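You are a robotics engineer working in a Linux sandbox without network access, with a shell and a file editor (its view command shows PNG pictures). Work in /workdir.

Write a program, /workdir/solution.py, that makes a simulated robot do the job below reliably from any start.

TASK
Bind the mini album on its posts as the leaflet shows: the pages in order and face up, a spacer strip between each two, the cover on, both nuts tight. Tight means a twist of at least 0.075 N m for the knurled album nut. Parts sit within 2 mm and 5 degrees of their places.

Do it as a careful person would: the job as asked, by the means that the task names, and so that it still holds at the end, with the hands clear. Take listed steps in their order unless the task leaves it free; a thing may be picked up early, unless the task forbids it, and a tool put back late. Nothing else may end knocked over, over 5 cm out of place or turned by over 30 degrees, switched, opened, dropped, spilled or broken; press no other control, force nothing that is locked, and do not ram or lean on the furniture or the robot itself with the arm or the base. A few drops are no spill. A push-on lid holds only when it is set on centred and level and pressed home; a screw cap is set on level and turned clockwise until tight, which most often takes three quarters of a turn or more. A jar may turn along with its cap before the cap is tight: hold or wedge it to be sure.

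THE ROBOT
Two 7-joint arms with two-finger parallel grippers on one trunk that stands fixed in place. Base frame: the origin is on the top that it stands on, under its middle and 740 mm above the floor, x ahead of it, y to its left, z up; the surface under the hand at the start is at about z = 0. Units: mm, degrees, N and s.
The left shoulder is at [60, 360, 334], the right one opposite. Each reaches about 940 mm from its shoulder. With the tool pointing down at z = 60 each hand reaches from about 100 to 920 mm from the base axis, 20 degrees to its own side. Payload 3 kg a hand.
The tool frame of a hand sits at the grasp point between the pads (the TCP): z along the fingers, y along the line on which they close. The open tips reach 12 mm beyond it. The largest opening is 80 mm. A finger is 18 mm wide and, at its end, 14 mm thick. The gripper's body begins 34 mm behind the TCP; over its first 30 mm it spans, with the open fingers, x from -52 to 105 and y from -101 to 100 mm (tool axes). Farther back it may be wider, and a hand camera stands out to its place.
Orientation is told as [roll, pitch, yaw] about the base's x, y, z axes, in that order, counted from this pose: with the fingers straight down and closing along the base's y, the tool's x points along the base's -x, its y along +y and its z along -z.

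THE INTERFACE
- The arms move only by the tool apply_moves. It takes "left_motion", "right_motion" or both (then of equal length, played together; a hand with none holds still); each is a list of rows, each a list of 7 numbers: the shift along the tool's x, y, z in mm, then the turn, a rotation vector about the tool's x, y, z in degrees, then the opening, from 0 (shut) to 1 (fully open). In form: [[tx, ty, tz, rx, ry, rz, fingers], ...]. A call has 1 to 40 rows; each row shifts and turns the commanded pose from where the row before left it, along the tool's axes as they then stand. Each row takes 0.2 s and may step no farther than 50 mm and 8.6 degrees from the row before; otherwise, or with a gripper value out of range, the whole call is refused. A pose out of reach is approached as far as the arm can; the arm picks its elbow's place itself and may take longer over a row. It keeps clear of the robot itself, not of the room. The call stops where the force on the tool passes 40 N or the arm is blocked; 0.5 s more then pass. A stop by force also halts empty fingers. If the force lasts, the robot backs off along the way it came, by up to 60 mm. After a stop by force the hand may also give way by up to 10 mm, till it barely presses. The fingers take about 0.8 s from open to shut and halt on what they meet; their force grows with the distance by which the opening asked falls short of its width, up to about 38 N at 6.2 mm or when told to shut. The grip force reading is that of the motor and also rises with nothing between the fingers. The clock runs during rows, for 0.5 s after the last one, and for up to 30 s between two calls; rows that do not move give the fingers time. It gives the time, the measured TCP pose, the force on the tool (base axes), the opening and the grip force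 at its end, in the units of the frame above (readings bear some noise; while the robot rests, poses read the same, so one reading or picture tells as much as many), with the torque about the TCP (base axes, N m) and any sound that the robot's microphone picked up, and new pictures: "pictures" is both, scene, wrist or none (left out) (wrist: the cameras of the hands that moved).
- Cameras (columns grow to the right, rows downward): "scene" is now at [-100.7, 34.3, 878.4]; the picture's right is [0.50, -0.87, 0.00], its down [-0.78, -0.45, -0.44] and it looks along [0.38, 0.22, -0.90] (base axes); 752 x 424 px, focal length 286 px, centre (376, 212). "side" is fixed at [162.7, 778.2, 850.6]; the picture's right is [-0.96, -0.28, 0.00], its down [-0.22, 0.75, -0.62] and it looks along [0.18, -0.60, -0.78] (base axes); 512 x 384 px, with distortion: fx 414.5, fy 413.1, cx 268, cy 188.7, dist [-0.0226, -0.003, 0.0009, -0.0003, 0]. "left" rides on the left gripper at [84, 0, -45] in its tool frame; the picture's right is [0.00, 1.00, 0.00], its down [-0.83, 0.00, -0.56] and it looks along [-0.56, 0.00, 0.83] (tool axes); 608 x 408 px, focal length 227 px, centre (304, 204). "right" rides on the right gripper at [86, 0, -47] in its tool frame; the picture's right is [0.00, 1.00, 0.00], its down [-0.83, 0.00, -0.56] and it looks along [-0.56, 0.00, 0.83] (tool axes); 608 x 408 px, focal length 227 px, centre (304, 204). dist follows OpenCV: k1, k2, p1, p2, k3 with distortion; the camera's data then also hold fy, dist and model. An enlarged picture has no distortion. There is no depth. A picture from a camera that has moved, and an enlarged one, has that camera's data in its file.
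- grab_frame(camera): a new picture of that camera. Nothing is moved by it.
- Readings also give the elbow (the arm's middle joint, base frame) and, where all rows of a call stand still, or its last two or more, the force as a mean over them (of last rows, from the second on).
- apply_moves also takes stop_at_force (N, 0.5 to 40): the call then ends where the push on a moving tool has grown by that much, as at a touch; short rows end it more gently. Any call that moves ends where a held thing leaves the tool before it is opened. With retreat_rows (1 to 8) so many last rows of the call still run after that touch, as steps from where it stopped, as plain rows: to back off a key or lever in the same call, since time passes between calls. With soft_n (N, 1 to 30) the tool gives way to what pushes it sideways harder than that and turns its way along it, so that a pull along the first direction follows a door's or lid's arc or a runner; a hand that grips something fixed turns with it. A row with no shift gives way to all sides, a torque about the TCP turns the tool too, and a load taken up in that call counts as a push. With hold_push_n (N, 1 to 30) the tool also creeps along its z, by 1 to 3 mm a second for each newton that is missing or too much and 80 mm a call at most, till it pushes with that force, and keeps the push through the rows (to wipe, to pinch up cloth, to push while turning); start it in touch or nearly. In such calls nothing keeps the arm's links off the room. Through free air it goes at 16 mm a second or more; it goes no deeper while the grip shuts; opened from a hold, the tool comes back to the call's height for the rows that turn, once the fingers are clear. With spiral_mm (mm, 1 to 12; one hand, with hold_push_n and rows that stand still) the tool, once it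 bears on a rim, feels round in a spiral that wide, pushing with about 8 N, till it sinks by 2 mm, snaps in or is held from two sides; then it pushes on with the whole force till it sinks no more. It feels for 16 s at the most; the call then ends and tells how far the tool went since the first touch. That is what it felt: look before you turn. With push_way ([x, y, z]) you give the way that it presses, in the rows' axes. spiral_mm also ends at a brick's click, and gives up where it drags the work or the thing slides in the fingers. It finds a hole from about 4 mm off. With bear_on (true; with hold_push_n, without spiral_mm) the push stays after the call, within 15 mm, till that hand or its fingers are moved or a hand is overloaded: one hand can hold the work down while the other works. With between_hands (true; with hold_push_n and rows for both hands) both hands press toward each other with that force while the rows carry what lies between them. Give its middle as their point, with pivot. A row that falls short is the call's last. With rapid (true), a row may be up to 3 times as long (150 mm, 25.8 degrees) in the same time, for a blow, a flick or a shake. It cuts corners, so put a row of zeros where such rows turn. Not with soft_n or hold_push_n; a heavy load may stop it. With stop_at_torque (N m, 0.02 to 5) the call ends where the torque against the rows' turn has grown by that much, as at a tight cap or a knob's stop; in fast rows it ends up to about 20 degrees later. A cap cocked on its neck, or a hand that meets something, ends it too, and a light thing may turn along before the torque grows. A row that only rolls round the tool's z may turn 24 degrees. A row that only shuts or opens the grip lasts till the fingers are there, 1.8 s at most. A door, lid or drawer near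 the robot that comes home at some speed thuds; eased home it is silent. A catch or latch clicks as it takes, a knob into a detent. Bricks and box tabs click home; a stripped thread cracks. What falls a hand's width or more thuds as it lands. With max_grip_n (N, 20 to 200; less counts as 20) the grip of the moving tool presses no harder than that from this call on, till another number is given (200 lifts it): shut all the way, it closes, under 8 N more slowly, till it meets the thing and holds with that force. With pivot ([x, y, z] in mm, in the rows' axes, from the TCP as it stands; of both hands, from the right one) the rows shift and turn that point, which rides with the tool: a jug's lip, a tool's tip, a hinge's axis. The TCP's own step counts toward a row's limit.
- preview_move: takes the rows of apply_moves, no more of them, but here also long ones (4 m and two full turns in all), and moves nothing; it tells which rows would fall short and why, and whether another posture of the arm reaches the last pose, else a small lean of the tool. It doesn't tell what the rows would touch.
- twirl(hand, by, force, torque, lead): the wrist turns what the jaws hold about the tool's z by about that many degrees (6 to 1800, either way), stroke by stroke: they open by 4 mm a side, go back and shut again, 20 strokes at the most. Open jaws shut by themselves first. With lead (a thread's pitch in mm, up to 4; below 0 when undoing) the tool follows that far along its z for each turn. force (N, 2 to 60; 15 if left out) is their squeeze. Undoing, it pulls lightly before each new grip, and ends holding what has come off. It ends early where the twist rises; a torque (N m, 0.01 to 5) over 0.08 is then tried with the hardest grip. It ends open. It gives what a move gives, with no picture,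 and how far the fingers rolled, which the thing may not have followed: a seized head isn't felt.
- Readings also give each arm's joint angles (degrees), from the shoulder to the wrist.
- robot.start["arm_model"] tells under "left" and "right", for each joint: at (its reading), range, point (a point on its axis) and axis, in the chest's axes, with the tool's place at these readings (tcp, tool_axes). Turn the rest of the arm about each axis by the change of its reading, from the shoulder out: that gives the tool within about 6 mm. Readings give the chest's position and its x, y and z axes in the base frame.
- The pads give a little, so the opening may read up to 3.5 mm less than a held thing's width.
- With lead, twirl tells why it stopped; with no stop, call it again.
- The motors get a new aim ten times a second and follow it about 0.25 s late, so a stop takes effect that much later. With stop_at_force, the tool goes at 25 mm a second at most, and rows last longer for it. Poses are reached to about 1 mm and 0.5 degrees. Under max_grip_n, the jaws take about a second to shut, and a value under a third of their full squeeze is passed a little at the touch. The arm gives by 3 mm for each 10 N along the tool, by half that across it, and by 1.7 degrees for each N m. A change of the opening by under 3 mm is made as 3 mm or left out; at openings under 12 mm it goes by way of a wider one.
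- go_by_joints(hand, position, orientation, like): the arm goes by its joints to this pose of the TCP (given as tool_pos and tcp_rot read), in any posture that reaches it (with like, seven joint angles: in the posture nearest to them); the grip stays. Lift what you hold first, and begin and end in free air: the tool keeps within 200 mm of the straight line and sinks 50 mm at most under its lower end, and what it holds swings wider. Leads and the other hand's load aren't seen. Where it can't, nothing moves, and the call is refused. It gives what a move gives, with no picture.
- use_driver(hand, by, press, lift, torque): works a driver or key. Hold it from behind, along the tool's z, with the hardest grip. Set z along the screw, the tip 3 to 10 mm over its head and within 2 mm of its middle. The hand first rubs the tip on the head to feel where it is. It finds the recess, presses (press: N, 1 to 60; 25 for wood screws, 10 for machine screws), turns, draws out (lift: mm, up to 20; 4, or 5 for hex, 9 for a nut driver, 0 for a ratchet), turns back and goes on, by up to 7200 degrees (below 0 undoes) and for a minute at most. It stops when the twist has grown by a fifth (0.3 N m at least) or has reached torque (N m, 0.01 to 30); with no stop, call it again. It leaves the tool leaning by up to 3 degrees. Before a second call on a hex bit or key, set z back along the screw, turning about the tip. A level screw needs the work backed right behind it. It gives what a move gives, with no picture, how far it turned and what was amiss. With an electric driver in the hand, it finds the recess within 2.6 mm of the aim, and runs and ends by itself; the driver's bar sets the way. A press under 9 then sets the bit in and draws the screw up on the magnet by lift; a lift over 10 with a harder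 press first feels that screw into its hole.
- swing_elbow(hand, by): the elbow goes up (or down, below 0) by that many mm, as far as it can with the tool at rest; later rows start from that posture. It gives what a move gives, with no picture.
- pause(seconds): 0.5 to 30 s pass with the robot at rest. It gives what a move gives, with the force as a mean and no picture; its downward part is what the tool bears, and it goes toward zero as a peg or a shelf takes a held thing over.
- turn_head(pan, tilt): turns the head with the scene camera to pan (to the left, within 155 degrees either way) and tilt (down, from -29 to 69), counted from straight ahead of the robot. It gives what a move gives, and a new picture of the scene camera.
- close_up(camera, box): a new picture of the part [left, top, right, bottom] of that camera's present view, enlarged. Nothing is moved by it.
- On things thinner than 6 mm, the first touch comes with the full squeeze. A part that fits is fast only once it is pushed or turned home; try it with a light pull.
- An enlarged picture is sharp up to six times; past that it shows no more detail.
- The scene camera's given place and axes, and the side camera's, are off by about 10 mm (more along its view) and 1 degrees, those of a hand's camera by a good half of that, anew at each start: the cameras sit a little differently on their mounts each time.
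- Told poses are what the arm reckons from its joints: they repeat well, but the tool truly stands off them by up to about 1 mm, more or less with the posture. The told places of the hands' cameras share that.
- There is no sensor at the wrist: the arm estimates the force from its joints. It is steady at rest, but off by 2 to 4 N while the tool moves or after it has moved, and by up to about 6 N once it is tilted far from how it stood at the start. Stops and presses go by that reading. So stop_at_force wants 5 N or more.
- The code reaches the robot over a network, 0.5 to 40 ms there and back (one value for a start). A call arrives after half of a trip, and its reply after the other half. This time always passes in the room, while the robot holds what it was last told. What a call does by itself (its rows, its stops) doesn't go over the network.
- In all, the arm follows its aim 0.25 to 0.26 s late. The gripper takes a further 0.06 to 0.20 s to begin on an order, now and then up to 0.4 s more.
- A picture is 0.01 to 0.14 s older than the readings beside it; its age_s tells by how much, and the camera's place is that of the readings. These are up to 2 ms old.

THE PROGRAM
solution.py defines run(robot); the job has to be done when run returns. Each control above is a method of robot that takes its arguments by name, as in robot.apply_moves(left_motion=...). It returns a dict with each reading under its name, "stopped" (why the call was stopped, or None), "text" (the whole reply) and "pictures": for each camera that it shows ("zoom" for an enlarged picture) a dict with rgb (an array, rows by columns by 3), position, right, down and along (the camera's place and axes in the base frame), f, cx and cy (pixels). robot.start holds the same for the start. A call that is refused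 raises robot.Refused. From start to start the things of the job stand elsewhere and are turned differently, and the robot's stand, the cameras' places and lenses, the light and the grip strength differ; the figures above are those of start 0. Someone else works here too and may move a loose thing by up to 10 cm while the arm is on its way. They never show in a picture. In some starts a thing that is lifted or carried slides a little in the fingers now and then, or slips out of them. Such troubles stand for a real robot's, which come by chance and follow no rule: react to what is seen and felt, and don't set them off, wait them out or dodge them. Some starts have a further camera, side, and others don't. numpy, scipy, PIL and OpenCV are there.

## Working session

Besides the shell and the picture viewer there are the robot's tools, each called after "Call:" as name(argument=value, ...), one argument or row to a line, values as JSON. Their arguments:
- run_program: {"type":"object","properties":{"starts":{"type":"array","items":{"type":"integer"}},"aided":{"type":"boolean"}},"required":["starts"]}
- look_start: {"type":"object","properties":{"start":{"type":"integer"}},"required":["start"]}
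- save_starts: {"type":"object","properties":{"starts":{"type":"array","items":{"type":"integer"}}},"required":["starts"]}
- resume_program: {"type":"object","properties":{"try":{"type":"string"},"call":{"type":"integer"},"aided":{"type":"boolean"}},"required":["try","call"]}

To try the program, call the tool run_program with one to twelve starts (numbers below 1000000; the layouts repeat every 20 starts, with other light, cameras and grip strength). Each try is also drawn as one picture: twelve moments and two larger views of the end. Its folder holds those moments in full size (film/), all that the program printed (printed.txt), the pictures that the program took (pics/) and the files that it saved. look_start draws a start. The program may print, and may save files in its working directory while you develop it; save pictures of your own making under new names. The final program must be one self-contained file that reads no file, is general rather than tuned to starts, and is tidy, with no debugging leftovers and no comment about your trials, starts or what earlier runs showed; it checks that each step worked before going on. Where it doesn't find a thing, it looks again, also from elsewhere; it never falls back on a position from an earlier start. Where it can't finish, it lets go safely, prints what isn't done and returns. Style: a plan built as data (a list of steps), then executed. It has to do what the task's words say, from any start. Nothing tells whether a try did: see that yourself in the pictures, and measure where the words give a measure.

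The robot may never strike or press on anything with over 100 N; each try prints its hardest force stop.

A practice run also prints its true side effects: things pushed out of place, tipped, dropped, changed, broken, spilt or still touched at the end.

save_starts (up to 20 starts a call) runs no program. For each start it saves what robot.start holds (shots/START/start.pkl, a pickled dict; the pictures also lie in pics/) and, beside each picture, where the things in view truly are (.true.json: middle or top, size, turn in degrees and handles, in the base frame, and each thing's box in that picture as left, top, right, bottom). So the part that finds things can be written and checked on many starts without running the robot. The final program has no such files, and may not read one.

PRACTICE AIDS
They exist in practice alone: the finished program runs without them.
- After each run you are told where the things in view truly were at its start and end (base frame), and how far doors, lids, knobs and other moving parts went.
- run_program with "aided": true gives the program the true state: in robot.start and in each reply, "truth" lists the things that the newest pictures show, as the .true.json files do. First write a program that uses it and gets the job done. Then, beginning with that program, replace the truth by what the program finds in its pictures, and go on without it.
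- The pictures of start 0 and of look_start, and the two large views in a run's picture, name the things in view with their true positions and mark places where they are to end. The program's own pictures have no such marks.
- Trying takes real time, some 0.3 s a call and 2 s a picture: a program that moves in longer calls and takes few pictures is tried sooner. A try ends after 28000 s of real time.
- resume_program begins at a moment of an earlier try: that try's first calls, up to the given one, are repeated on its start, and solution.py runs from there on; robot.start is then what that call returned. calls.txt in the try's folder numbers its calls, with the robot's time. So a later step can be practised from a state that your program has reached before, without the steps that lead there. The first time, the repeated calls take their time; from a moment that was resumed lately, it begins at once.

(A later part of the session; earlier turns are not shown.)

```bash
cd /workdir; grep -v "^    view\|by joints\|  gap " runs/056_start42016/log.txt | tail -95 | cut -c1-190
```

```text
  grip overlap 6.7 width 16.2 hand [333.3 465.0 22.9] h-0.2 t0.1
  INJECT drop spacer at 65 of 568
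    drawn d039
  fell to [353.8 438.7 11.6] h-85.1 t1.3  TRUE [355.0, 439.0, 8.0] y5.0 t0 z[6.0, 10.0]
  Trying again: the INJ spacer slipped out of the fingers   [1055s]
  choice ('left', False, 0.0, 5.0, 0.0, 90.0, 0.0) [-44.1, -28.6, 0.3, 152.3, 0.1, 56.2, 0.9]
  look spacer [352.8 438.7 11.2] h-85.2 t0.3  TRUE [355.0, 439.0, 8.0] y5.0 t0 z[6.0, 10.0]
  choice ('left', False, 43.0, 5.0, 0.0, 90.0, 0.0) [-23.3, -1.4, 9.0, 172.3, 1.6, 8.9, -10.9]
  look spacer [353.0 438.4 11.2] h-85.2 t0.3  TRUE [355.0, 439.0, 8.0] y5.0 t0 z[6.0, 10.0]
  close spacer [353.1 438.6 10.8] h-85.2 t0.8 s 1.00  TRUE [355.0, 439.0, 8.0] y5.0 t0 z[6.0, 10.0]
    drawn d040
    stopped left [395.8 442.4 19.0] h4.5 t0.0 w 31.6: stopped in row 7 (left hand): the force on the tool changed by as much as was asked; the commanded pose now li
  grip overlap 3.8 width 16.0 hand [395.8 442.4 19.0] h5.0 t0.0
  held spacer s 0.99 change [-2.22  0.69 -0.43  0.24  0.14 -0.2 ] at [336.8 -18.1 41.9] h-0.6 t0.4  TRUE [339.0, -16.0, 39.0] y89.0 t0 z[37.0, 41.0]
    drawn d041
    stopped left [342.1 25.2 31.4] h90.4 t0.3 w 16.0: stopped in row 4 (left hand): the force on the tool changed by as much as was asked; the commanded pose now li
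  choice ('right', True, 0.0, 6.5, 0.0, 90.0, 0.0) [55.0, 9.4, -1.8, 114.5, 0.4, 56.0, 8.1]
  look spacer [341.7 -16.8 23.4] h0.3 t0.9  TRUE [342.0, -16.0, 20.0] y90.0 t0 z[18.0, 22.0]
  choice ('right', True, 0.0, 6.5, 0.0, 90.0, 0.0) [48.4, 10.8, 2.0, 148.2, -0.6, 21.1, -39.3]
  close spacer [341.7 -16.6 22.5] h0.2 t0.3 s 0.89  TRUE [342.0, -16.0, 20.0] y90.0 t0 z[18.0, 22.0]
    drawn d042
  grip overlap 5.1 width 16.2 hand [341.8 -16.7 29.4] h89.9 t0.1
  INJECT drop spacer at 115 of 240
    drawn d043
  fell to [284.3 54.7 33.2] h0.2 t9.9  TRUE [284.0, 57.0, 30.0] y90.0 t6 z[21.0, 38.0]
  Trying again: the INJ spacer slipped out of the fingers   [1134s]
  choice ('right', True, 0.0, 6.5, 0.0, 90.0, 0.0) [58.4, 14.4, -6.0, 126.0, 24.9, 58.1, 35.3]
  look spacer [284.3 55.8 32.2] h-0.5 t4.9  TRUE [284.0, 57.0, 30.0] y90.0 t6 z[21.0, 38.0]
  choice ('right', True, 0.0, 6.5, 0.0, 90.0, 0.0) [52.2, 11.9, 9.5, 148.0, 9.9, 12.4, -38.3]
  close spacer [284.3 56.0 31.5] h-0.4 t5.4 s 0.86  TRUE [284.0, 57.0, 30.0] y90.0 t6 z[21.0, 38.0]
    drawn d044
  grip overlap 5.8 width 16.2 hand [284.2 55.4 37.6] h89.7 t5.5
  held spacer s 0.85 change [ 0.15 -1.54 -0.02  0.22 -0.05 -0.16] at [299.1 170.1 67.1] h-0.4 t0.2  TRUE [299.0, 171.0, 65.0] y90.0 t0 z[63.0, 67.0]
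    drawn d045
    stopped right [299.6 172.0 63.4] h89.8 t0.4 w 16.2: stopped in row 2 (right hand): the force on the tool changed by as much as was asked; the commanded pose now l
    stopped right [299.4 171.5 62.9] h90.3 t0.3 w 16.2: stopped in row 2 (right hand): the force on the tool changed by as much as was asked; the commanded pose now l
  held spacer s 0.86 change [ 0.36  0.65 -0.58  0.05 -0.05  0.01] at [299.6 170.9 56.2] h0.1 t0.2  TRUE [299.0, 172.0, 55.0] y90.0 t0 z[52.0, 57.0]
    drawn d046
  engaged [[0.7, -39.4, 41.6], [0.4, 40.6, 41.6]] F [1.5, -1.3, -0.9]
  held spacer s 0.83 change [-0.21 -0.61  0.54  0.01  0.03  0.  ] at [299.3 170.0 70.2] h0.1 t0.2  TRUE [299.0, 172.0, 68.0] y90.0 t0 z[66.0, 70.0]
    drawn d047
    stopped right [298.8 172.0 63.6] h89.8 t0.3 w 16.2: stopped in row 2 (right hand): the force on the tool changed by as much as was asked; the commanded pose now l
    stopped right [299.0 172.0 63.6] h89.8 t0.3 w 16.2: stopped in row 2 (right hand): the force on the tool changed by as much as was asked; the commanded pose now l
  held spacer s 0.85 change [ 0.32  0.18 -0.05 -0.05 -0.11 -0.06] at [299.2 170.7 57.3] h-0.3 t0.1  TRUE [299.0, 172.0, 55.0] y90.0 t0 z[53.0, 57.0]
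    drawn d048
  engaged [[-0.1, -39.6, 42.7], [0.3, 40.4, 42.6]] F [0.5, -1.9, -0.1]
  held spacer s 0.86 change [-0.45 -0.   -0.03 -0.03 -0.11  0.06] at [298.9 170.7 70.9] h-0.3 t0.2  TRUE [299.0, 172.0, 69.0] y90.0 t0 z[67.0, 71.0]
    drawn d049
    stopped right [299.6 171.7 63.2] h90.3 t0.1 w 16.2: stopped in row 2 (right hand): the force on the tool changed by as much as was asked; the commanded pose now l
  held spacer s 0.83 change [ 0.05  0.28  0.04 -0.36 -0.02 -0.01] at [299.5 170.6 57.0] h0.2 t0.2  TRUE [299.0, 172.0, 55.0] y90.0 t0 z[53.0, 57.0]
    drawn d050
  engaged [[0.6, -39.7, 42.5], [0.3, 40.3, 42.2]] F [0.7, -3.2, 0.5]
  Trying again: the spacer's holes did not find the posts   [1245s]
  held spacer s 0.92 change [-0.04  0.28 -1.32  0.05  0.07  0.06] at [339.7 -16.9 40.8] h-0.1 t0.2  TRUE [340.0, -16.0, 39.0] y90.0 t0 z[37.0, 41.0]
    drawn d051
    stopped right [340.1 -18.2 29.8] h89.9 t0.2 w 16.2: stopped in row 5 (right hand): the force on the tool changed by as much as was asked; the commanded pose now l
  again 2 s 0.86 moved [ 0.6  0.3  0.2  0.1  0.1 -0. ]
  posts [299.2 170.6 10.6] h-0.0 t0.0 s 0.81  TRUE [281.0, 171.0, 30.0] y-90.0 t0 z[6.0, 53.0]
  choice ('right', True, 0.0, 6.5, 0.0, 90.0, 0.0) [60.9, 29.0, 2.0, 117.0, -1.3, 34.2, -26.4]
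  look spacer [340.3 -18.9 23.1] h-0.1 t0.8  TRUE [340.0, -18.0, 20.0] y90.0 t0 z[18.0, 22.0]
  choice ('right', True, 0.0, 6.5, 0.0, 90.0, 0.0) [49.7, 11.0, 0.8, 148.2, -1.1, 20.9, -38.7]
  close spacer [340.1 -18.7 22.3] h-0.1 t0.4 s 0.89  TRUE [340.0, -18.0, 20.0] y90.0 t0 z[18.0, 22.0]
    drawn d052
  grip overlap 5.1 width 16.2 hand [340.4 -18.4 29.2] h89.9 t0.3
  held spacer s 0.89 change [ 0.55 -0.85  0.71 -0.03 -0.02 -0.01] at [298.4 169.7 66.9] h0.2 t0.3  TRUE [298.0, 171.0, 65.0] y90.0 t0 z[63.0, 67.0]
    drawn d053
    stopped right [299.1 171.5 63.5] h89.9 t0.3 w 16.2: stopped in row 2 (right hand): the force on the tool changed by as much as was asked; the commanded pose now l
  held spacer s 0.85 change [-0.38 -0.14 -0.38 -0.07 -0.22 -0.17] at [299.0 170.3 56.6] h-0.3 t0.4  TRUE [299.0, 172.0, 55.0] y90.0 t0 z[53.0, 57.0]
    drawn d054
  engaged [[-0.4, -40.2, 42.1], [0.0, 39.8, 41.9]] F [0.7, -2.0, 1.2]
  held spacer s 0.88 change [ 0.15  0.93 -0.07  0.14  0.13  0.09] at [299.0 171.1 70.2] h-0.2 t0.2  TRUE [299.0, 172.0, 69.0] y90.0 t0 z[66.0, 71.0]
    drawn d055
  held spacer s 0.78 change [ 0.17 -0.75 -0.08 -0.07 -0.06  0.03] at [298.9 169.6 51.6] h-0.1 t0.3  TRUE [299.0, 171.0, 50.0] y90.0 t0 z[48.0, 52.0]
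    drawn d056
  engaged [[-0.3, -40.9, 36.9], [-0.3, 39.1, 37.2]] F [1.0, -0.1, 0.0]
    stopped right [298.7 171.0 44.5] h90.0 t0.5 w 16.2: stopped in row 8 (right hand): the force on the tool changed by as much as was asked; the commanded pose now l
  lowered gap 5.9 F [0.0, -1.4, 1.9]
  top spacer s 0.76 off [-0.13  0.36  4.13] tilt 0.8  TRUE [299.0, 171.0, 34.0] y90.0 t1 z[32.0, 37.0]
    drawn d057
  posts [299.1 170.8 10.6] h-0.0 t0.0 s 0.61  TRUE [280.0, 171.0, 30.0] y-90.0 t0 z[6.0, 53.0]
    stopped right [305.3 171.3 48.7] h90.0 t0.1 w 0.0: stopped in row 10 (right hand): the force on the tool changed by as much as was asked; the commanded pose now 
  top spacer s 0.95 off [0.14 0.07 4.61] tilt 0.2  TRUE [299.0, 171.0, 34.0] y90.0 t1 z[32.0, 37.0]
    drawn d058
  posts [299.2 170.5 10.6] h-0.0 t0.0 s 0.69  TRUE [280.0, 171.0, 30.0] y-90.0 t0 z[6.0, 53.0]
    stopped right [305.4 170.6 48.5] h90.1 t0.1 w 0.0: stopped in row 10 (right hand): the force on the tool changed by as much as was asked; the commanded pose now 
  top spacer s 0.88 off [0.15 0.36 4.49] tilt 0.1  TRUE [299.0, 171.0, 34.0] y90.0 t1 z[32.0, 37.0]
    drawn d059
  posts [299.0 170.5 10.6] h-0.1 t0.0 s 0.70  TRUE [280.0, 171.0, 30.0] y-90.0 t0 z[6.0, 53.0]
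    stopped right [304.8 170.8 48.8] h90.2 t0.1 w 0.0: stopped in row 10 (right hand): the force on the tool changed by as much as was asked; the commanded pose now 
  top spacer s 0.95 off [0.29 0.35 4.61] tilt 0.1  TRUE [299.0, 171.0, 34.0] y90.0 t1 z[32.0, 37.0]
    drawn d060
  posts [299.1 170.5 10.6] h0.0 t0.0 s 0.69  TRUE [280.0, 171.0, 30.0] y-90.0 t0 z[6.0, 53.0]
    stopped right [305.0 170.8 48.8] h90.1 t0.1 w 0.0: stopped in row 10 (right hand): the force on the tool changed by as much as was asked; the commanded pose now 
Stopped: the spacer does not lie flat on the stack   [1384s]
Not done: put on spacer 3; put on page 4; put on spacer 4; put on page 5; put on the cover; screw the first nut tight; screw the second nut tight; make sure the first nut is still tight; cle
```

```bash
cd /workdir; grep -n "Step\|Trying\|INJECT\|fell\|Stopped" runs/056_start41012/log.txt | cut -c1-170 | tail -60
```

```text
1:Step 1: draw the hands back   [0s]
4:Step 2: find the board and the parts   [4s]
16:Step 3: read the leaflet   [46s]
25:Step 4: calibrate the right camera   [53s]
45:Step 5: calibrate the left camera   [146s]
62:Step 6: find the posts   [217s]
70:Step 7: put on page 1   [229s]
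80:  INJECT drop blue at 31 of 258
83:  fell to [337.3 -16.1 17.8] h-0.1 t0.7  TRUE [337.0, -15.0, 18.0] y-90.0 t0 z[14.0, 21.0]
84:  Trying again: the INJ blue slipped out of the fingers   [246s]
116:Step 8: put on spacer 1   [289s]
127:  INJECT drop spacer at 78 of 609
130:  fell to [359.0 467.5 22.8] h-81.7 t0.9  TRUE [360.0, 469.0, 20.0] y9.0 t0 z[18.0, 22.0]
131:  Trying again: the INJ spacer slipped out of the fingers   [321s]
155:  INJECT drop spacer at 76 of 243
158:  fell to [309.6 25.9 14.8] h-0.5 t3.2  TRUE [309.0, 26.0, 12.0] y90.0 t0 z[10.0, 14.0]
159:  Trying again: the INJ spacer slipped out of the fingers   [399s]
197:Step 9: put on page 2   [490s]
208:  INJECT drop pink at 214 of 559
213:  fell to [418.8 299.9 20.5] h-0.1 t5.3  TRUE [420.0, 301.0, 21.0] y-90.0 t5 z[12.0, 30.0]
214:  Trying again: the INJ pink slipped out of the fingers   [533s]
225:  INJECT drop pink at 34 of 305
228:  fell to [419.0 301.1 20.7] h-0.0 t5.5  TRUE [418.0, 301.0, 21.0] y-90.0 t5 z[11.0, 30.0]
229:  Trying again: the INJ pink slipped out of the fingers   [564s]
271:  Trying again: the pink's holes did not find the posts   [621s]
311:  Trying again: the pink has shifted too far in the fingers   [695s]
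392:Stopped: the pink does not lie flat on the stack   [865s]
```

```bash
cd /workdir; grep -v "^    view\|by joints\|  gap \|drawn" runs/056_start42016/log.txt | awk '/Step 10/{p=1} p' | head -135 | cut -c1-170 | grep -v "choice\|stopped"
```

```text
Step 10: put on spacer 2   [834s]
  t 641 462
  look spacer [335.0 -175.2 19.4] h-90.0 t1.5  TRUE [335.0, -175.0, 16.0] y0.0 t0 z[14.0, 18.0]
  close spacer [335.2 -175.2 18.5] h-90.0 t0.6 s 0.85  TRUE [335.0, -175.0, 16.0] y0.0 t0 z[14.0, 18.0]
  grip overlap 4.8 width 16.0 hand [335.2 -176.0 25.7] h-0.4 t0.0
  INJECT drop spacer at 278 of 388
  fell to [281.8 62.7 25.1] h1.4 t7.8  TRUE [282.0, 64.0, 22.0] y91.0 t2 z[17.0, 26.0]
  Trying again: the INJ spacer slipped out of the fingers   [868s]
  look spacer [282.0 63.6 24.3] h0.7 t1.5  TRUE [282.0, 64.0, 22.0] y91.0 t2 z[17.0, 26.0]
  close spacer [281.9 63.7 23.8] h0.7 t1.9 s 0.85  TRUE [282.0, 64.0, 22.0] y91.0 t2 z[17.0, 26.0]
  grip overlap 5.7 width 16.0 hand [282.1 64.1 30.0] h91.0 t0.1
  INJECT drop spacer at 27 of 140
  fell to [284.0 68.1 23.7] h0.3 t6.3  TRUE [284.0, 69.0, 22.0] y90.0 t2 z[17.0, 26.0]
  Trying again: the INJ spacer slipped out of the fingers   [900s]
  look spacer [284.6 68.2 24.3] h-0.2 t1.6  TRUE [284.0, 69.0, 22.0] y90.0 t2 z[17.0, 26.0]
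  close spacer [284.4 68.5 23.2] h-0.3 t2.3 s 0.84  TRUE [284.0, 69.0, 22.0] y90.0 t2 z[17.0, 26.0]
  grip overlap 5.5 width 16.2 hand [284.0 68.0 29.8] h90.0 t0.2
  held spacer s 0.88 change [ 0.07  0.12  0.68  2.41 -0.41 -0.26] at [298.1 170.5 66.9] h-0.3 t2.4  TRUE [298.0, 171.0, 65.0] y90.0 t2 z[60.0, 70.0]
  held spacer s 0.86 change [ 0.06 -0.36 -0.25 -0.01  0.    0.07] at [298.8 170.7 52.6] h0.4 t0.2  TRUE [299.0, 171.0, 51.0] y90.0 t0 z[48.0, 53.0]
  engaged [[0.7, -39.5, 38.1], [0.1, 40.5, 37.8]] F [1.2, -1.4, -0.4]
  lowered gap 23.3 F [0.8, -1.0, 0.8]
  wiggled [298.9 170.4 54.2] h90.6 t2.6 ', tilt: [24.2, 61.5]'
  lowered gap 23.2 F [1.5, -2.2, 0.3]
  wiggled [299.0 169.8 52.8] h90.3 t3.0 ', tilt: [24.2, 61.5]'
  lowered gap 21.0 F [-0.3, -1.0, 0.4]
  top spacer s 0.86 off [ 0.7  -0.21  0.21] tilt 0.2  TRUE [299.0, 170.0, 23.0] y90.0 t0 z[21.0, 25.0]
  posts [298.7 170.3 10.6] h0.1 t0.0 s 0.69  TRUE [280.0, 171.0, 30.0] y-90.0 t0 z[6.0, 53.0]
Step 11: put on page 3   [965s]
  t 747 462
  look green [423.9 359.4 17.1] h0.5 t0.1  TRUE [424.0, 360.0, 18.0] y-90.0 t0 z[14.0, 21.0]
  close green [423.8 359.6 16.6] h0.5 t0.5 s 0.83  TRUE [424.0, 360.0, 18.0] y-90.0 t0 z[14.0, 21.0]
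  grip overlap 5.1 width 52.8 hand [423.9 345.2 23.6] h90.9 t0.3
  held green s 0.90 change [ 0.19  0.02 -1.33 -2.58 -0.1  -0.07] at [279.7 170.9 64.6] h-0.3 t2.6  TRUE [280.0, 171.0, 66.0] y-90.0 t3 z[59.0, 72.0]
  held green s 0.88 change [ 0.13 -0.11  0.2   0.05 -0.02 -0.04] at [280.7 170.8 52.0] h0.0 t0.6  TRUE [281.0, 171.0, 53.0] y-90.0 t1 z[49.0, 57.0]
  engaged [[0.4, -39.5, 37.9], [0.5, 40.5, 38.4]] F [0.6, -0.9, 0.6]
  lowered gap 19.2 F [1.2, -2.3, 0.8]
  wiggled [280.3 155.7 43.9] h90.2 t2.2 ', tilt: [24.2, 61.5]'
  lowered gap 2.1 F [0.5, -2.6, 1.7]
  top green s 0.92 off [0.95 0.2  0.27] tilt 0.4  TRUE [281.0, 171.0, 29.0] y-90.0 t0 z[25.0, 33.0]
  posts [299.1 170.3 10.6] h-0.0 t0.0 s 0.81  TRUE [280.0, 171.0, 30.0] y-90.0 t0 z[6.0, 53.0]
Step 12: put on spacer 3   [1018s]
  t 784 462
  look spacer [333.3 464.9 19.1] h-90.0 t0.5  TRUE [335.0, 465.0, 16.0] y0.0 t0 z[14.0, 18.0]
  close spacer [333.6 465.1 17.7] h-90.0 t1.1 s 0.82  TRUE [335.0, 465.0, 16.0] y0.0 t0 z[14.0, 18.0]
  grip overlap 6.7 width 16.2 hand [333.3 465.0 22.9] h-0.2 t0.1
  INJECT drop spacer at 65 of 568
  fell to [353.8 438.7 11.6] h-85.1 t1.3  TRUE [355.0, 439.0, 8.0] y5.0 t0 z[6.0, 10.0]
  Trying again: the INJ spacer slipped out of the fingers   [1055s]
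  look spacer [352.8 438.7 11.2] h-85.2 t0.3  TRUE [355.0, 439.0, 8.0] y5.0 t0 z[6.0, 10.0]
  look spacer [353.0 438.4 11.2] h-85.2 t0.3  TRUE [355.0, 439.0, 8.0] y5.0 t0 z[6.0, 10.0]
  close spacer [353.1 438.6 10.8] h-85.2 t0.8 s 1.00  TRUE [355.0, 439.0, 8.0] y5.0 t0 z[6.0, 10.0]
  grip overlap 3.8 width 16.0 hand [395.8 442.4 19.0] h5.0 t0.0
  held spacer s 0.99 change [-2.22  0.69 -0.43  0.24  0.14 -0.2 ] at [336.8 -18.1 41.9] h-0.6 t0.4  TRUE [339.0, -16.0, 39.0] y89.0 t0 z[37.0, 41.0]
  look spacer [341.7 -16.8 23.4] h0.3 t0.9  TRUE [342.0, -16.0, 20.0] y90.0 t0 z[18.0, 22.0]
  close spacer [341.7 -16.6 22.5] h0.2 t0.3 s 0.89  TRUE [342.0, -16.0, 20.0] y90.0 t0 z[18.0, 22.0]
  grip overlap 5.1 width 16.2 hand [341.8 -16.7 29.4] h89.9 t0.1
  INJECT drop spacer at 115 of 240
  fell to [284.3 54.7 33.2] h0.2 t9.9  TRUE [284.0, 57.0, 30.0] y90.0 t6 z[21.0, 38.0]
  Trying again: the INJ spacer slipped out of the fingers   [1134s]
  look spacer [284.3 55.8 32.2] h-0.5 t4.9  TRUE [284.0, 57.0, 30.0] y90.0 t6 z[21.0, 38.0]
  close spacer [284.3 56.0 31.5] h-0.4 t5.4 s 0.86  TRUE [284.0, 57.0, 30.0] y90.0 t6 z[21.0, 38.0]
  grip overlap 5.8 width 16.2 hand [284.2 55.4 37.6] h89.7 t5.5
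  held spacer s 0.85 change [ 0.15 -1.54 -0.02  0.22 -0.05 -0.16] at [299.1 170.1 67.1] h-0.4 t0.2  TRUE [299.0, 171.0, 65.0] y90.0 t0 z[63.0, 67.0]
  held spacer s 0.86 change [ 0.36  0.65 -0.58  0.05 -0.05  0.01] at [299.6 170.9 56.2] h0.1 t0.2  TRUE [299.0, 172.0, 55.0] y90.0 t0 z[52.0, 57.0]
  engaged [[0.7, -39.4, 41.6], [0.4, 40.6, 41.6]] F [1.5, -1.3, -0.9]
  held spacer s 0.83 change [-0.21 -0.61  0.54  0.01  0.03  0.  ] at [299.3 170.0 70.2] h0.1 t0.2  TRUE [299.0, 172.0, 68.0] y90.0 t0 z[66.0, 70.0]
  held spacer s 0.85 change [ 0.32  0.18 -0.05 -0.05 -0.11 -0.06] at [299.2 170.7 57.3] h-0.3 t0.1  TRUE [299.0, 172.0, 55.0] y90.0 t0 z[53.0, 57.0]
  engaged [[-0.1, -39.6, 42.7], [0.3, 40.4, 42.6]] F [0.5, -1.9, -0.1]
  held spacer s 0.86 change [-0.45 -0.   -0.03 -0.03 -0.11  0.06] at [298.9 170.7 70.9] h-0.3 t0.2  TRUE [299.0, 172.0, 69.0] y90.0 t0 z[67.0, 71.0]
  held spacer s 0.83 change [ 0.05  0.28  0.04 -0.36 -0.02 -0.01] at [299.5 170.6 57.0] h0.2 t0.2  TRUE [299.0, 172.0, 55.0] y90.0 t0 z[53.0, 57.0]
  engaged [[0.6, -39.7, 42.5], [0.3, 40.3, 42.2]] F [0.7, -3.2, 0.5]
  Trying again: the spacer's holes did not find the posts   [1245s]
  held spacer s 0.92 change [-0.04  0.28 -1.32  0.05  0.07  0.06] at [339.7 -16.9 40.8] h-0.1 t0.2  TRUE [340.0, -16.0, 39.0] y90.0 t0 z[37.0, 41.0]
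  again 2 s 0.86 moved [ 0.6  0.3  0.2  0.1  0.1 -0. ]
  posts [299.2 170.6 10.6] h-0.0 t0.0 s 0.81  TRUE [281.0, 171.0, 30.0] y-90.0 t0 z[6.0, 53.0]
  look spacer [340.3 -18.9 23.1] h-0.1 t0.8  TRUE [340.0, -18.0, 20.0] y90.0 t0 z[18.0, 22.0]
  close spacer [340.1 -18.7 22.3] h-0.1 t0.4 s 0.89  TRUE [340.0, -18.0, 20.0] y90.0 t0 z[18.0, 22.0]
  grip overlap 5.1 width 16.2 hand [340.4 -18.4 29.2] h89.9 t0.3
  held spacer s 0.89 change [ 0.55 -0.85  0.71 -0.03 -0.02 -0.01] at [298.4 169.7 66.9] h0.2 t0.3  TRUE [298.0, 171.0, 65.0] y90.0 t0 z[63.0, 67.0]
  held spacer s 0.85 change [-0.38 -0.14 -0.38 -0.07 -0.22 -0.17] at [299.0 170.3 56.6] h-0.3 t0.4  TRUE [299.0, 172.0, 55.0] y90.0 t0 z[53.0, 57.0]
  engaged [[-0.4, -40.2, 42.1], [0.0, 39.8, 41.9]] F [0.7, -2.0, 1.2]
  held spacer s 0.88 change [ 0.15  0.93 -0.07  0.14  0.13  0.09] at [299.0 171.1 70.2] h-0.2 t0.2  TRUE [299.0, 172.0, 69.0] y90.0 t0 z[66.0, 71.0]
  held spacer s 0.78 change [ 0.17 -0.75 -0.08 -0.07 -0.06  0.03] at [298.9 169.6 51.6] h-0.1 t0.3  TRUE [299.0, 171.0, 50.0] y90.0 t0 z[48.0, 52.0]
  engaged [[-0.3, -40.9, 36.9], [-0.3, 39.1, 37.2]] F [1.0, -0.1, 0.0]
  lowered gap 5.9 F [0.0, -1.4, 1.9]
  top spacer s 0.76 off [-0.13  0.36  4.13] tilt 0.8  TRUE [299.0, 171.0, 34.0] y90.0 t1 z[32.0, 37.0]
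  posts [299.1 170.8 10.6] h-0.0 t0.0 s 0.61  TRUE [280.0, 171.0, 30.0] y-90.0 t0 z[6.0, 53.0]
  top spacer s 0.95 off [0.14 0.07 4.61] tilt 0.2  TRUE [299.0, 171.0, 34.0] y90.0 t1 z[32.0, 37.0]
  posts [299.2 170.5 10.6] h-0.0 t0.0 s 0.69  TRUE [280.0, 171.0, 30.0] y-90.0 t0 z[6.0, 53.0]
  top spacer s 0.88 off [0.15 0.36 4.49] tilt 0.1  TRUE [299.0, 171.0, 34.0] y90.0 t1 z[32.0, 37.0]
  posts [299.0 170.5 10.6] h-0.1 t0.0 s 0.70  TRUE [280.0, 171.0, 30.0] y-90.0 t0 z[6.0, 53.0]
  top spacer s 0.95 off [0.29 0.35 4.61] tilt 0.1  TRUE [299.0, 171.0, 34.0] y90.0 t1 z[32.0, 37.0]
  posts [299.1 170.5 10.6] h0.0 t0.0 s 0.69  TRUE [280.0, 171.0, 30.0] y-90.0 t0 z[6.0, 53.0]
Stopped: the spacer does not lie flat on the stack   [1384s]
Not done: put on spacer 3; put on page 4; put on spacer 4; put on page 5; put on the cover; screw the first nut tight; screw the second nut tight; make sure the first nut
```

```bash
cd /workdir; sed -n 208,392p runs/056_start41012/log.txt | grep -v "^    view\|by joints\|  gap " | cut -c1-170 | grep -v "choice\|stopped"
```

```text
  INJECT drop pink at 214 of 559
    drawn d018
  fell to [418.8 299.9 20.5] h-0.1 t5.3  TRUE [420.0, 301.0, 21.0] y-90.0 t5 z[12.0, 30.0]
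  Trying again: the INJ pink slipped out of the fingers   [533s]
  look pink [420.3 300.7 20.9] h0.3 t5.2  TRUE [420.0, 301.0, 21.0] y-90.0 t5 z[12.0, 30.0]
  close pink [420.3 300.8 20.7] h0.3 t5.2 s 0.97  TRUE [420.0, 301.0, 21.0] y-90.0 t5 z[12.0, 30.0]
    drawn d019
  grip overlap 4.8 width 53.2 hand [420.6 300.0 27.9] h90.0 t4.9
  INJECT drop pink at 34 of 305
    drawn d020
  fell to [419.0 301.1 20.7] h-0.0 t5.5  TRUE [418.0, 301.0, 21.0] y-90.0 t5 z[11.0, 30.0]
  Trying again: the INJ pink slipped out of the fingers   [564s]
  look pink [418.7 301.0 20.7] h0.0 t5.2  TRUE [418.0, 301.0, 21.0] y-90.0 t5 z[11.0, 30.0]
  close pink [418.8 301.1 20.4] h0.0 t5.2 s 0.97  TRUE [418.0, 301.0, 21.0] y-90.0 t5 z[11.0, 30.0]
    drawn d021
  grip overlap 4.6 width 53.2 hand [418.5 300.5 27.9] h89.9 t5.5
  held pink s 0.96 change [ 0.97  0.55 -0.26  0.03  0.3   0.07] at [282.1 171.3 67.0] h-0.0 t0.5  TRUE [281.0, 171.0, 68.0] y-90.0 t0 z[64.0, 72.0]
    drawn d022
  held pink s 0.99 change [-0.19 -0.13  0.    1.42 -0.01  0.05] at [281.4 170.7 61.6] h0.1 t1.8  TRUE [281.0, 171.0, 62.0] y-90.0 t2 z[56.0, 68.0]
    drawn d023
  engaged [[0.5, -39.6, 46.2], [0.3, 40.4, 48.7]] F [-2.7, 0.5, 4.4]
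  held pink s 0.96 change [ 0.08  0.23 -0.05 -0.02  0.02 -0.02] at [280.3 169.3 72.5] h-0.0 t1.3  TRUE [280.0, 170.0, 73.0] y-90.0 t1 z[68.0, 78.0]
    drawn d024
  held pink s 0.97 change [-0.09 -0.02  0.5   1.52  0.56 -0.05] at [281.4 170.7 61.8] h-0.2 t1.8  TRUE [281.0, 171.0, 62.0] y-90.0 t2 z[57.0, 68.0]
    drawn d025
  engaged [[0.3, -39.7, 46.2], [0.6, 40.3, 48.7]] F [-0.1, -0.1, -0.6]
  held pink s 0.95 change [-0.06  0.11 -0.19  0.03  0.02  0.08] at [281.1 171.0 76.3] h-0.2 t1.8  TRUE [281.0, 171.0, 77.0] y-90.0 t2 z[71.0, 82.0]
    drawn d026
  held pink s 0.97 change [ 0.04 -0.43  0.44  1.13  0.01 -0.08] at [280.9 170.7 62.4] h-0.0 t1.5  TRUE [280.0, 171.0, 63.0] y-90.0 t2 z[58.0, 68.0]
    drawn d027
  engaged [[-0.0, -39.7, 47.1], [-0.1, 40.3, 49.1]] F [0.7, -1.7, -0.3]
  Trying again: the pink's holes did not find the posts   [621s]
  held pink s 0.99 change [-0.15  0.01 -0.06 -0.12  0.04 -0.06] at [340.9 -18.1 42.9] h0.1 t0.4  TRUE [340.0, -18.0, 43.0] y-90.0 t0 z[39.0, 47.0]
    drawn d028
  again 2 s 0.72 moved [-0.3  0.2  0.2 -0.1 -0.  -0.1]
  posts [299.6 170.5 11.3] h-0.0 t0.0 s 0.80  TRUE [280.0, 171.0, 30.0] y-90.0 t0 z[6.0, 53.0]
  seen pink: [341.3 -18.9 22.1] h-0.6 t5.2
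  look pink [341.4 -19.3 21.0] h-0.6 t4.6  TRUE [341.0, -19.0, 21.0] y-91.0 t5 z[13.0, 30.0]
  close pink [341.4 -19.4 21.0] h-0.5 t4.7 s 1.00  TRUE [341.0, -19.0, 21.0] y-91.0 t5 z[13.0, 30.0]
    drawn d029
  grip overlap 4.6 width 53.2 hand [341.3 -19.7 28.4] h89.5 t4.9
  held pink s 0.97 change [ 0.49 -0.11 -0.23  0.48  0.1  -0.14] at [282.1 171.1 66.7] h-0.3 t0.8  TRUE [281.0, 171.0, 67.0] y-90.0 t1 z[63.0, 72.0]
    drawn d030
  held pink s 0.96 change [-1.02 -0.67  0.6   8.4   0.05  0.04] at [280.2 170.2 56.8] h-0.1 t8.1  TRUE [280.0, 170.0, 57.0] y-90.0 t8 z[45.0, 70.0]
    drawn d031
  engaged [[-0.9, -39.5, 36.9], [-0.8, 39.7, 48.1]] F [0.1, 0.5, 0.8]
  held pink s 0.97 change [ 0.02  0.1  -0.35  0.03 -0.1  -0.06] at [280.2 170.1 70.0] h-0.1 t8.0  TRUE [280.0, 170.0, 71.0] y-90.0 t8 z[58.0, 83.0]
    drawn d032
  Trying again: the pink has shifted too far in the fingers   [695s]
  held pink s 0.94 change [ 0.72 -0.03 -0.03 -0.09  0.03 -0.02] at [342.0 -19.0 43.4] h0.0 t0.5  TRUE [341.0, -19.0, 44.0] y-90.0 t0 z[40.0, 48.0]
    drawn d033
  again 2 s 0.83 moved [-0.6  0.4  0.3 -0.   0.  -0.2]
  posts [299.2 170.5 11.3] h-0.2 t0.0 s 0.78  TRUE [280.0, 171.0, 30.0] y-90.0 t0 z[6.0, 53.0]
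  seen pink: [340.3 -19.1 22.3] h-0.4 t5.5
  look pink [340.0 -19.7 21.3] h-0.4 t4.7  TRUE [340.0, -19.0, 21.0] y-90.0 t5 z[13.0, 30.0]
  close pink [340.0 -19.7 21.1] h-0.4 t4.7 s 0.98  TRUE [340.0, -19.0, 21.0] y-90.0 t5 z[13.0, 30.0]
    drawn d034
  grip overlap 4.3 width 53.2 hand [338.8 -20.0 28.8] h89.4 t4.7
  held pink s 0.98 change [ 0.58  0.15  0.26  0.8  -0.13 -0.01] at [280.6 170.8 65.4] h0.1 t0.7  TRUE [280.0, 171.0, 66.0] y-90.0 t1 z[61.0, 70.0]
    drawn d035
  held pink s 0.90 change [ 0.12 -0.76  1.05  4.33  0.49  0.03] at [281.0 170.0 61.1] h-0.3 t4.5  TRUE [280.0, 170.0, 62.0] y-90.0 t5 z[53.0, 70.0]
    drawn d036
  engaged [[0.3, -40.2, 43.6], [0.4, 39.6, 49.9]] F [-0.3, -2.1, -1.4]
  held pink s 0.97 change [ 0.04  0.09 -0.21  0.02  0.06  0.01] at [280.9 170.0 74.8] h-0.2 t4.5  TRUE [280.0, 170.0, 75.0] y-90.0 t4 z[67.0, 84.0]
    drawn d037
  held pink s 0.87 change [-0.12 -0.04  0.15 -0.08  0.08 -0.05] at [279.9 169.3 52.0] h-0.4 t0.2  TRUE [279.0, 170.0, 52.0] y-90.0 t0 z[49.0, 56.0]
    drawn d038
  engaged [[-0.9, -41.3, 37.6], [-0.6, 38.7, 37.6]] F [-0.9, -1.7, 0.3]
  lowered gap 5.7 F [0.1, -2.3, 1.4]
  wiggled [280.7 171.6 34.2] h89.9 t4.8 ', tilt: [10.5, 63.5]'
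  lowered gap 5.3 F [0.3, -0.2, 0.0]
  wiggled [281.0 172.0 33.3] h90.0 t5.1 ', tilt: [10.5, 63.5]'
  lowered gap 4.8 F [0.1, -2.5, 3.2]
  top pink s 0.95 off [0.74 0.16 4.98] tilt 4.2  TRUE [281.0, 171.0, 26.0] y-90.0 t4 z[17.0, 35.0]
    drawn d039
  posts [299.5 170.6 11.3] h-0.1 t0.0 s 0.83  TRUE [280.0, 171.0, 30.0] y-90.0 t0 z[6.0, 53.0]
  top pink s 0.94 off [-0.1  -0.02  4.43] tilt 4.4  TRUE [280.0, 171.0, 26.0] y-90.0 t4 z[17.0, 35.0]
    drawn d040
  posts [299.4 170.9 11.3] h-0.0 t0.0 s 0.88  TRUE [280.0, 171.0, 30.0] y-90.0 t0 z[6.0, 53.0]
  top pink s 0.84 off [-0.33 -0.71  4.66] tilt 4.1  TRUE [280.0, 171.0, 26.0] y-90.0 t4 z[17.0, 34.0]
    drawn d041
  posts [299.7 170.6 11.3] h0.1 t0.0 s 0.88  TRUE [280.0, 171.0, 30.0] y-90.0 t0 z[6.0, 53.0]
  top pink s 0.92 off [-0.29  0.    4.38] tilt 4.4  TRUE [280.0, 171.0, 26.0] y-90.0 t4 z[17.0, 35.0]
    drawn d042
  posts [299.5 170.8 11.3] h-0.0 t0.0 s 0.89  TRUE [280.0, 171.0, 30.0] y-90.0 t0 z[6.0, 53.0]
Stopped: the pink does not lie flat on the stack   [865s]
```

```bash
cd /workdir/runs/056_start42016; python3 -c "
import cv2,numpy as np,glob
ims=[cv2.imread(glob.glob(f'd{n:03d}_*')[0]) for n in (40,41,42,44,57)]
ims=[cv2.resize(i,(1216,408)) if i.shape[1]>700 else np.hstack([i,i*0]) for i in ims]
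cv2.imwrite('/tmp/a.jpg',cv2.resize(np.vstack(ims),None,fx=0.8,fy=0.8))"
```

```text
(no output)
```

View /tmp/a.jpg

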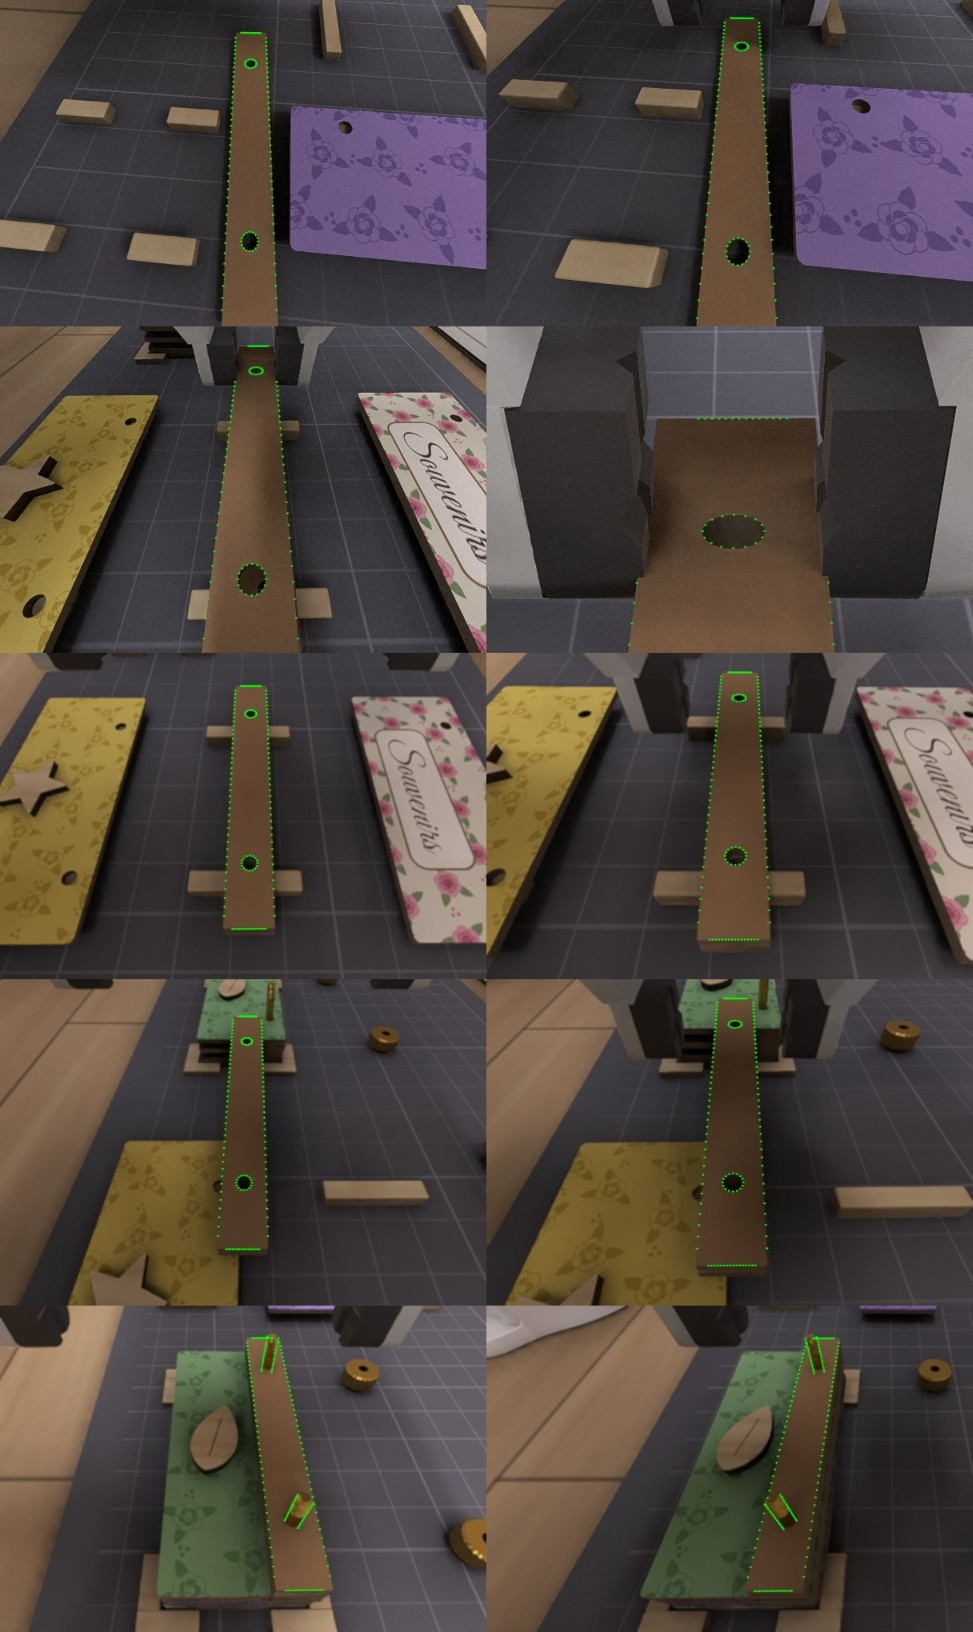

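```bash
cd /workdir; grep -v "^    view\|by joints\|  gap \|drawn" runs/056_start42016/log.txt | awk '/Step 8/{p=1} /Step 9/{p=0} p' | cut -c1-170 | grep -v "stopped\|engaged" | head -70
```

```text
Step 8: put on spacer 1   [301s]
  t 221 170
  choice ('left', False, 0.0, 5.0, 0.0, 90.0, 0.0) [-43.6, -28.4, -0.4, 152.2, -0.1, 56.5, 0.8]
  look spacer [333.6 514.2 18.9] h-90.0 t0.5  TRUE [335.0, 515.0, 16.0] y0.0 t0 z[14.0, 18.0]
  choice ('left', False, 0.0, 5.0, 0.0, 90.0, 0.0) [-27.0, -2.1, -2.0, 171.3, 1.1, 10.2, -30.6]
  close spacer [333.8 514.5 18.5] h-90.0 t0.4 s 0.99  TRUE [335.0, 515.0, 16.0] y0.0 t0 z[14.0, 18.0]
  grip overlap 6.8 width 16.2 hand [333.7 514.6 23.7] h0.2 t0.1
  INJECT drop spacer at 179 of 609
  fell to [407.3 380.0 23.8] h-64.4 t9.3  TRUE [408.0, 380.0, 21.0] y26.0 t14 z[17.0, 25.0]
  Trying again: the INJ spacer slipped out of the fingers   [340s]
  choice ('right', True, -43.0, 6.5, 0.0, 90.0, 0.0) [55.3, 9.5, -2.1, 114.3, 0.6, 56.4, 8.0]
  look spacer [407.4 380.0 24.0] h-64.4 t15.0  TRUE [408.0, 380.0, 21.0] y26.0 t14 z[17.0, 25.0]
  choice ('left', False, -9.0, 5.0, 0.0, 90.0, 0.0) [-43.4, -28.4, -0.4, 152.1, -0.2, 56.4, 1.2]
  look spacer [407.5 380.3 23.9] h-64.3 t13.2  TRUE [408.0, 380.0, 21.0] y26.0 t14 z[17.0, 25.0]
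  close spacer [406.3 379.7 24.1] h-64.4 t12.1 s 0.90  TRUE [408.0, 380.0, 21.0] y26.0 t14 z[17.0, 25.0]
  grip overlap 0.5 width 30.8 hand [399.0 376.1 33.8] h25.7 t0.1
  Trying again: the fingers did not get hold of the spacer   [389s]
  again 2 s 0.96 moved [ 0.1  0.2  0.3 -0.   0.  -0.4]
  posts [298.3 169.9 10.6] h0.1 t0.0 s 0.77  TRUE [280.0, 170.0, 30.0] y-90.0 t0 z[6.0, 53.0]
  choice ('left', False, 0.0, 5.0, 0.0, 90.0, 0.0) [-43.0, -28.5, -0.9, 152.2, -0.3, 56.3, 1.4]
  look spacer [406.4 380.4 23.2] h-64.4 t13.7  TRUE [407.0, 380.0, 21.0] y26.0 t14 z[17.0, 25.0]
  choice ('left', False, 50.0, 5.0, 0.0, 90.0, 0.0) [-23.4, 1.0, 19.8, 164.8, 0.0, 15.1, 22.2]
  look spacer [405.7 379.8 23.9] h-64.4 t14.7  TRUE [407.0, 380.0, 21.0] y26.0 t14 z[17.0, 25.0]
  close spacer [405.7 379.9 23.7] h-64.4 t14.2 s 0.93  TRUE [407.0, 380.0, 21.0] y26.0 t14 z[17.0, 25.0]
  grip overlap 3.7 width 16.0 hand [451.2 401.7 30.0] h25.4 t0.3
  INJECT drop spacer at 29 of 423
  fell to [404.0 378.1 23.8] h-66.8 t9.2  TRUE [405.0, 378.0, 21.0] y23.0 t16 z[17.0, 26.0]
  Trying again: the INJ spacer slipped out of the fingers   [447s]
  choice ('right', True, -43.0, 6.5, 0.0, 90.0, 0.0) [54.0, 9.4, -0.7, 114.5, 0.1, 55.9, 8.3]
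  look spacer [404.5 378.3 24.1] h-66.7 t16.5  TRUE [405.0, 378.0, 21.0] y23.0 t16 z[17.0, 26.0]
  choice ('left', False, -9.0, 5.0, 0.0, 90.0, 0.0) [-43.6, -28.6, -0.4, 152.3, 0.1, 56.2, 0.9]
  look spacer [404.5 378.8 24.0] h-66.8 t14.7  TRUE [405.0, 378.0, 21.0] y23.0 t16 z[17.0, 26.0]
  close spacer [404.5 378.8 24.0] h-66.8 t15.5 s 0.70  TRUE [405.0, 378.0, 21.0] y23.0 t16 z[17.0, 26.0]
  grip overlap -0.3 width 30.8 hand [396.7 374.8 34.1] h23.2 t0.5
  Trying again: the fingers did not get hold of the spacer   [496s]
  again 2 s 0.80 moved [ 0.4  0.3 -0.2  0.1  0.  -0.4]
  posts [298.4 170.5 10.6] h0.2 t0.0 s 0.75  TRUE [280.0, 170.0, 30.0] y-90.0 t0 z[6.0, 53.0]
  choice ('left', False, 0.0, 5.0, 0.0, 90.0, 0.0) [-43.6, -28.5, -0.5, 152.1, 0.0, 56.5, 0.8]
  look spacer [403.6 378.6 23.9] h-66.5 t14.5  TRUE [405.0, 379.0, 21.0] y23.0 t16 z[17.0, 26.0]
  choice ('left', False, 50.0, 5.0, 0.0, 90.0, 0.0) [-24.0, 1.0, 20.3, 165.1, -1.3, 14.6, 21.0]
  look spacer [402.9 378.7 24.0] h-66.5 t16.2  TRUE [405.0, 379.0, 21.0] y23.0 t16 z[17.0, 26.0]
  close spacer [402.7 378.5 23.9] h-66.5 t15.9 s 0.97  TRUE [405.0, 379.0, 21.0] y23.0 t16 z[17.0, 26.0]
  grip overlap 3.8 width 16.0 hand [448.4 398.1 30.1] h23.3 t0.2
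  held spacer s 0.98 change [ -1.93   0.88   2.48  -0.09 -13.37   0.21] at [339.5 -17.8 45.2] h0.5 t13.5  TRUE [342.0, -16.0, 42.0] y90.0 t14 z[38.0, 47.0]
  Trying again: the place to lay it down is taken   [558s]
  held spacer s 0.94 change [-0.38  0.71 -1.07  0.34 -0.41 -0.28] at [339.6 -18.2 41.9] h-0.2 t0.6  TRUE [341.0, -16.0, 39.0] y90.0 t1 z[37.0, 41.0]
  again 2 s 0.85 moved [ 0.4 -0.6  0.2 -0.   0.  -0.5]
  posts [298.5 169.9 10.6] h0.1 t0.0 s 0.74  TRUE [280.0, 170.0, 30.0] y-90.0 t0 z[6.0, 53.0]
  choice ('right', True, 0.0, 6.5, 0.0, 90.0, 0.0) [55.8, 29.1, 7.1, 117.2, -6.0, 34.0, -23.2]
  look spacer [335.1 -125.3 19.0] h-90.0 t0.9  TRUE [335.0, -125.0, 16.0] y0.0 t0 z[14.0, 18.0]
  choice ('right', True, 0.0, 6.5, 0.0, 90.0, 0.0) [53.8, 2.8, -12.7, 163.2, -0.1, 12.9, 40.0]
  close spacer [335.2 -125.2 18.5] h-90.0 t0.7 s 0.86  TRUE [335.0, -125.0, 16.0] y0.0 t0 z[14.0, 18.0]
  grip overlap 4.7 width 16.0 hand [335.4 -125.3 25.7] h0.1 t0.1
  held spacer s 0.94 change [ 0.02 -0.99 -1.76  0.17 -0.21 -0.07] at [299.5 169.0 65.7] h-0.4 t0.3  TRUE [299.0, 169.0, 64.0] y90.0 t0 z[62.0, 66.0]
  held spacer s 0.87 change [ 0.39  0.09 -0.27 -0.03  0.1   0.06] at [298.7 170.0 52.4] h0.2 t0.5  TRUE [299.0, 170.0, 51.0] y90.0 t1 z[48.0, 54.0]
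  lowered gap 3.8 F [1.0, -1.2, 1.7]
  top spacer s 0.90 off [-0.09  0.61 -0.07] tilt 0.3  TRUE [298.0, 171.0, 16.0] y90.0 t0 z[14.0, 18.0]
  posts [298.8 170.3 10.6] h0.3 t0.0 s 0.71  TRUE [280.0, 170.0, 30.0] y-90.0 t0 z[6.0, 53.0]
```

```bash
cd /workdir/runs/056_start41012; python3 -c "
import cv2,numpy as np,glob
ims=[cv2.imread(glob.glob(f'd{n:03d}_*')[0]) for n in (19,22,29,39)]
ims=[cv2.resize(i,(1216,408)) if i.shape[1]>700 else np.hstack([i,i*0]) for i in ims]
cv2.imwrite('/tmp/a.jpg',cv2.resize(np.vstack(ims),None,fx=0.8,fy=0.8))"
```

```text
(no output)
```

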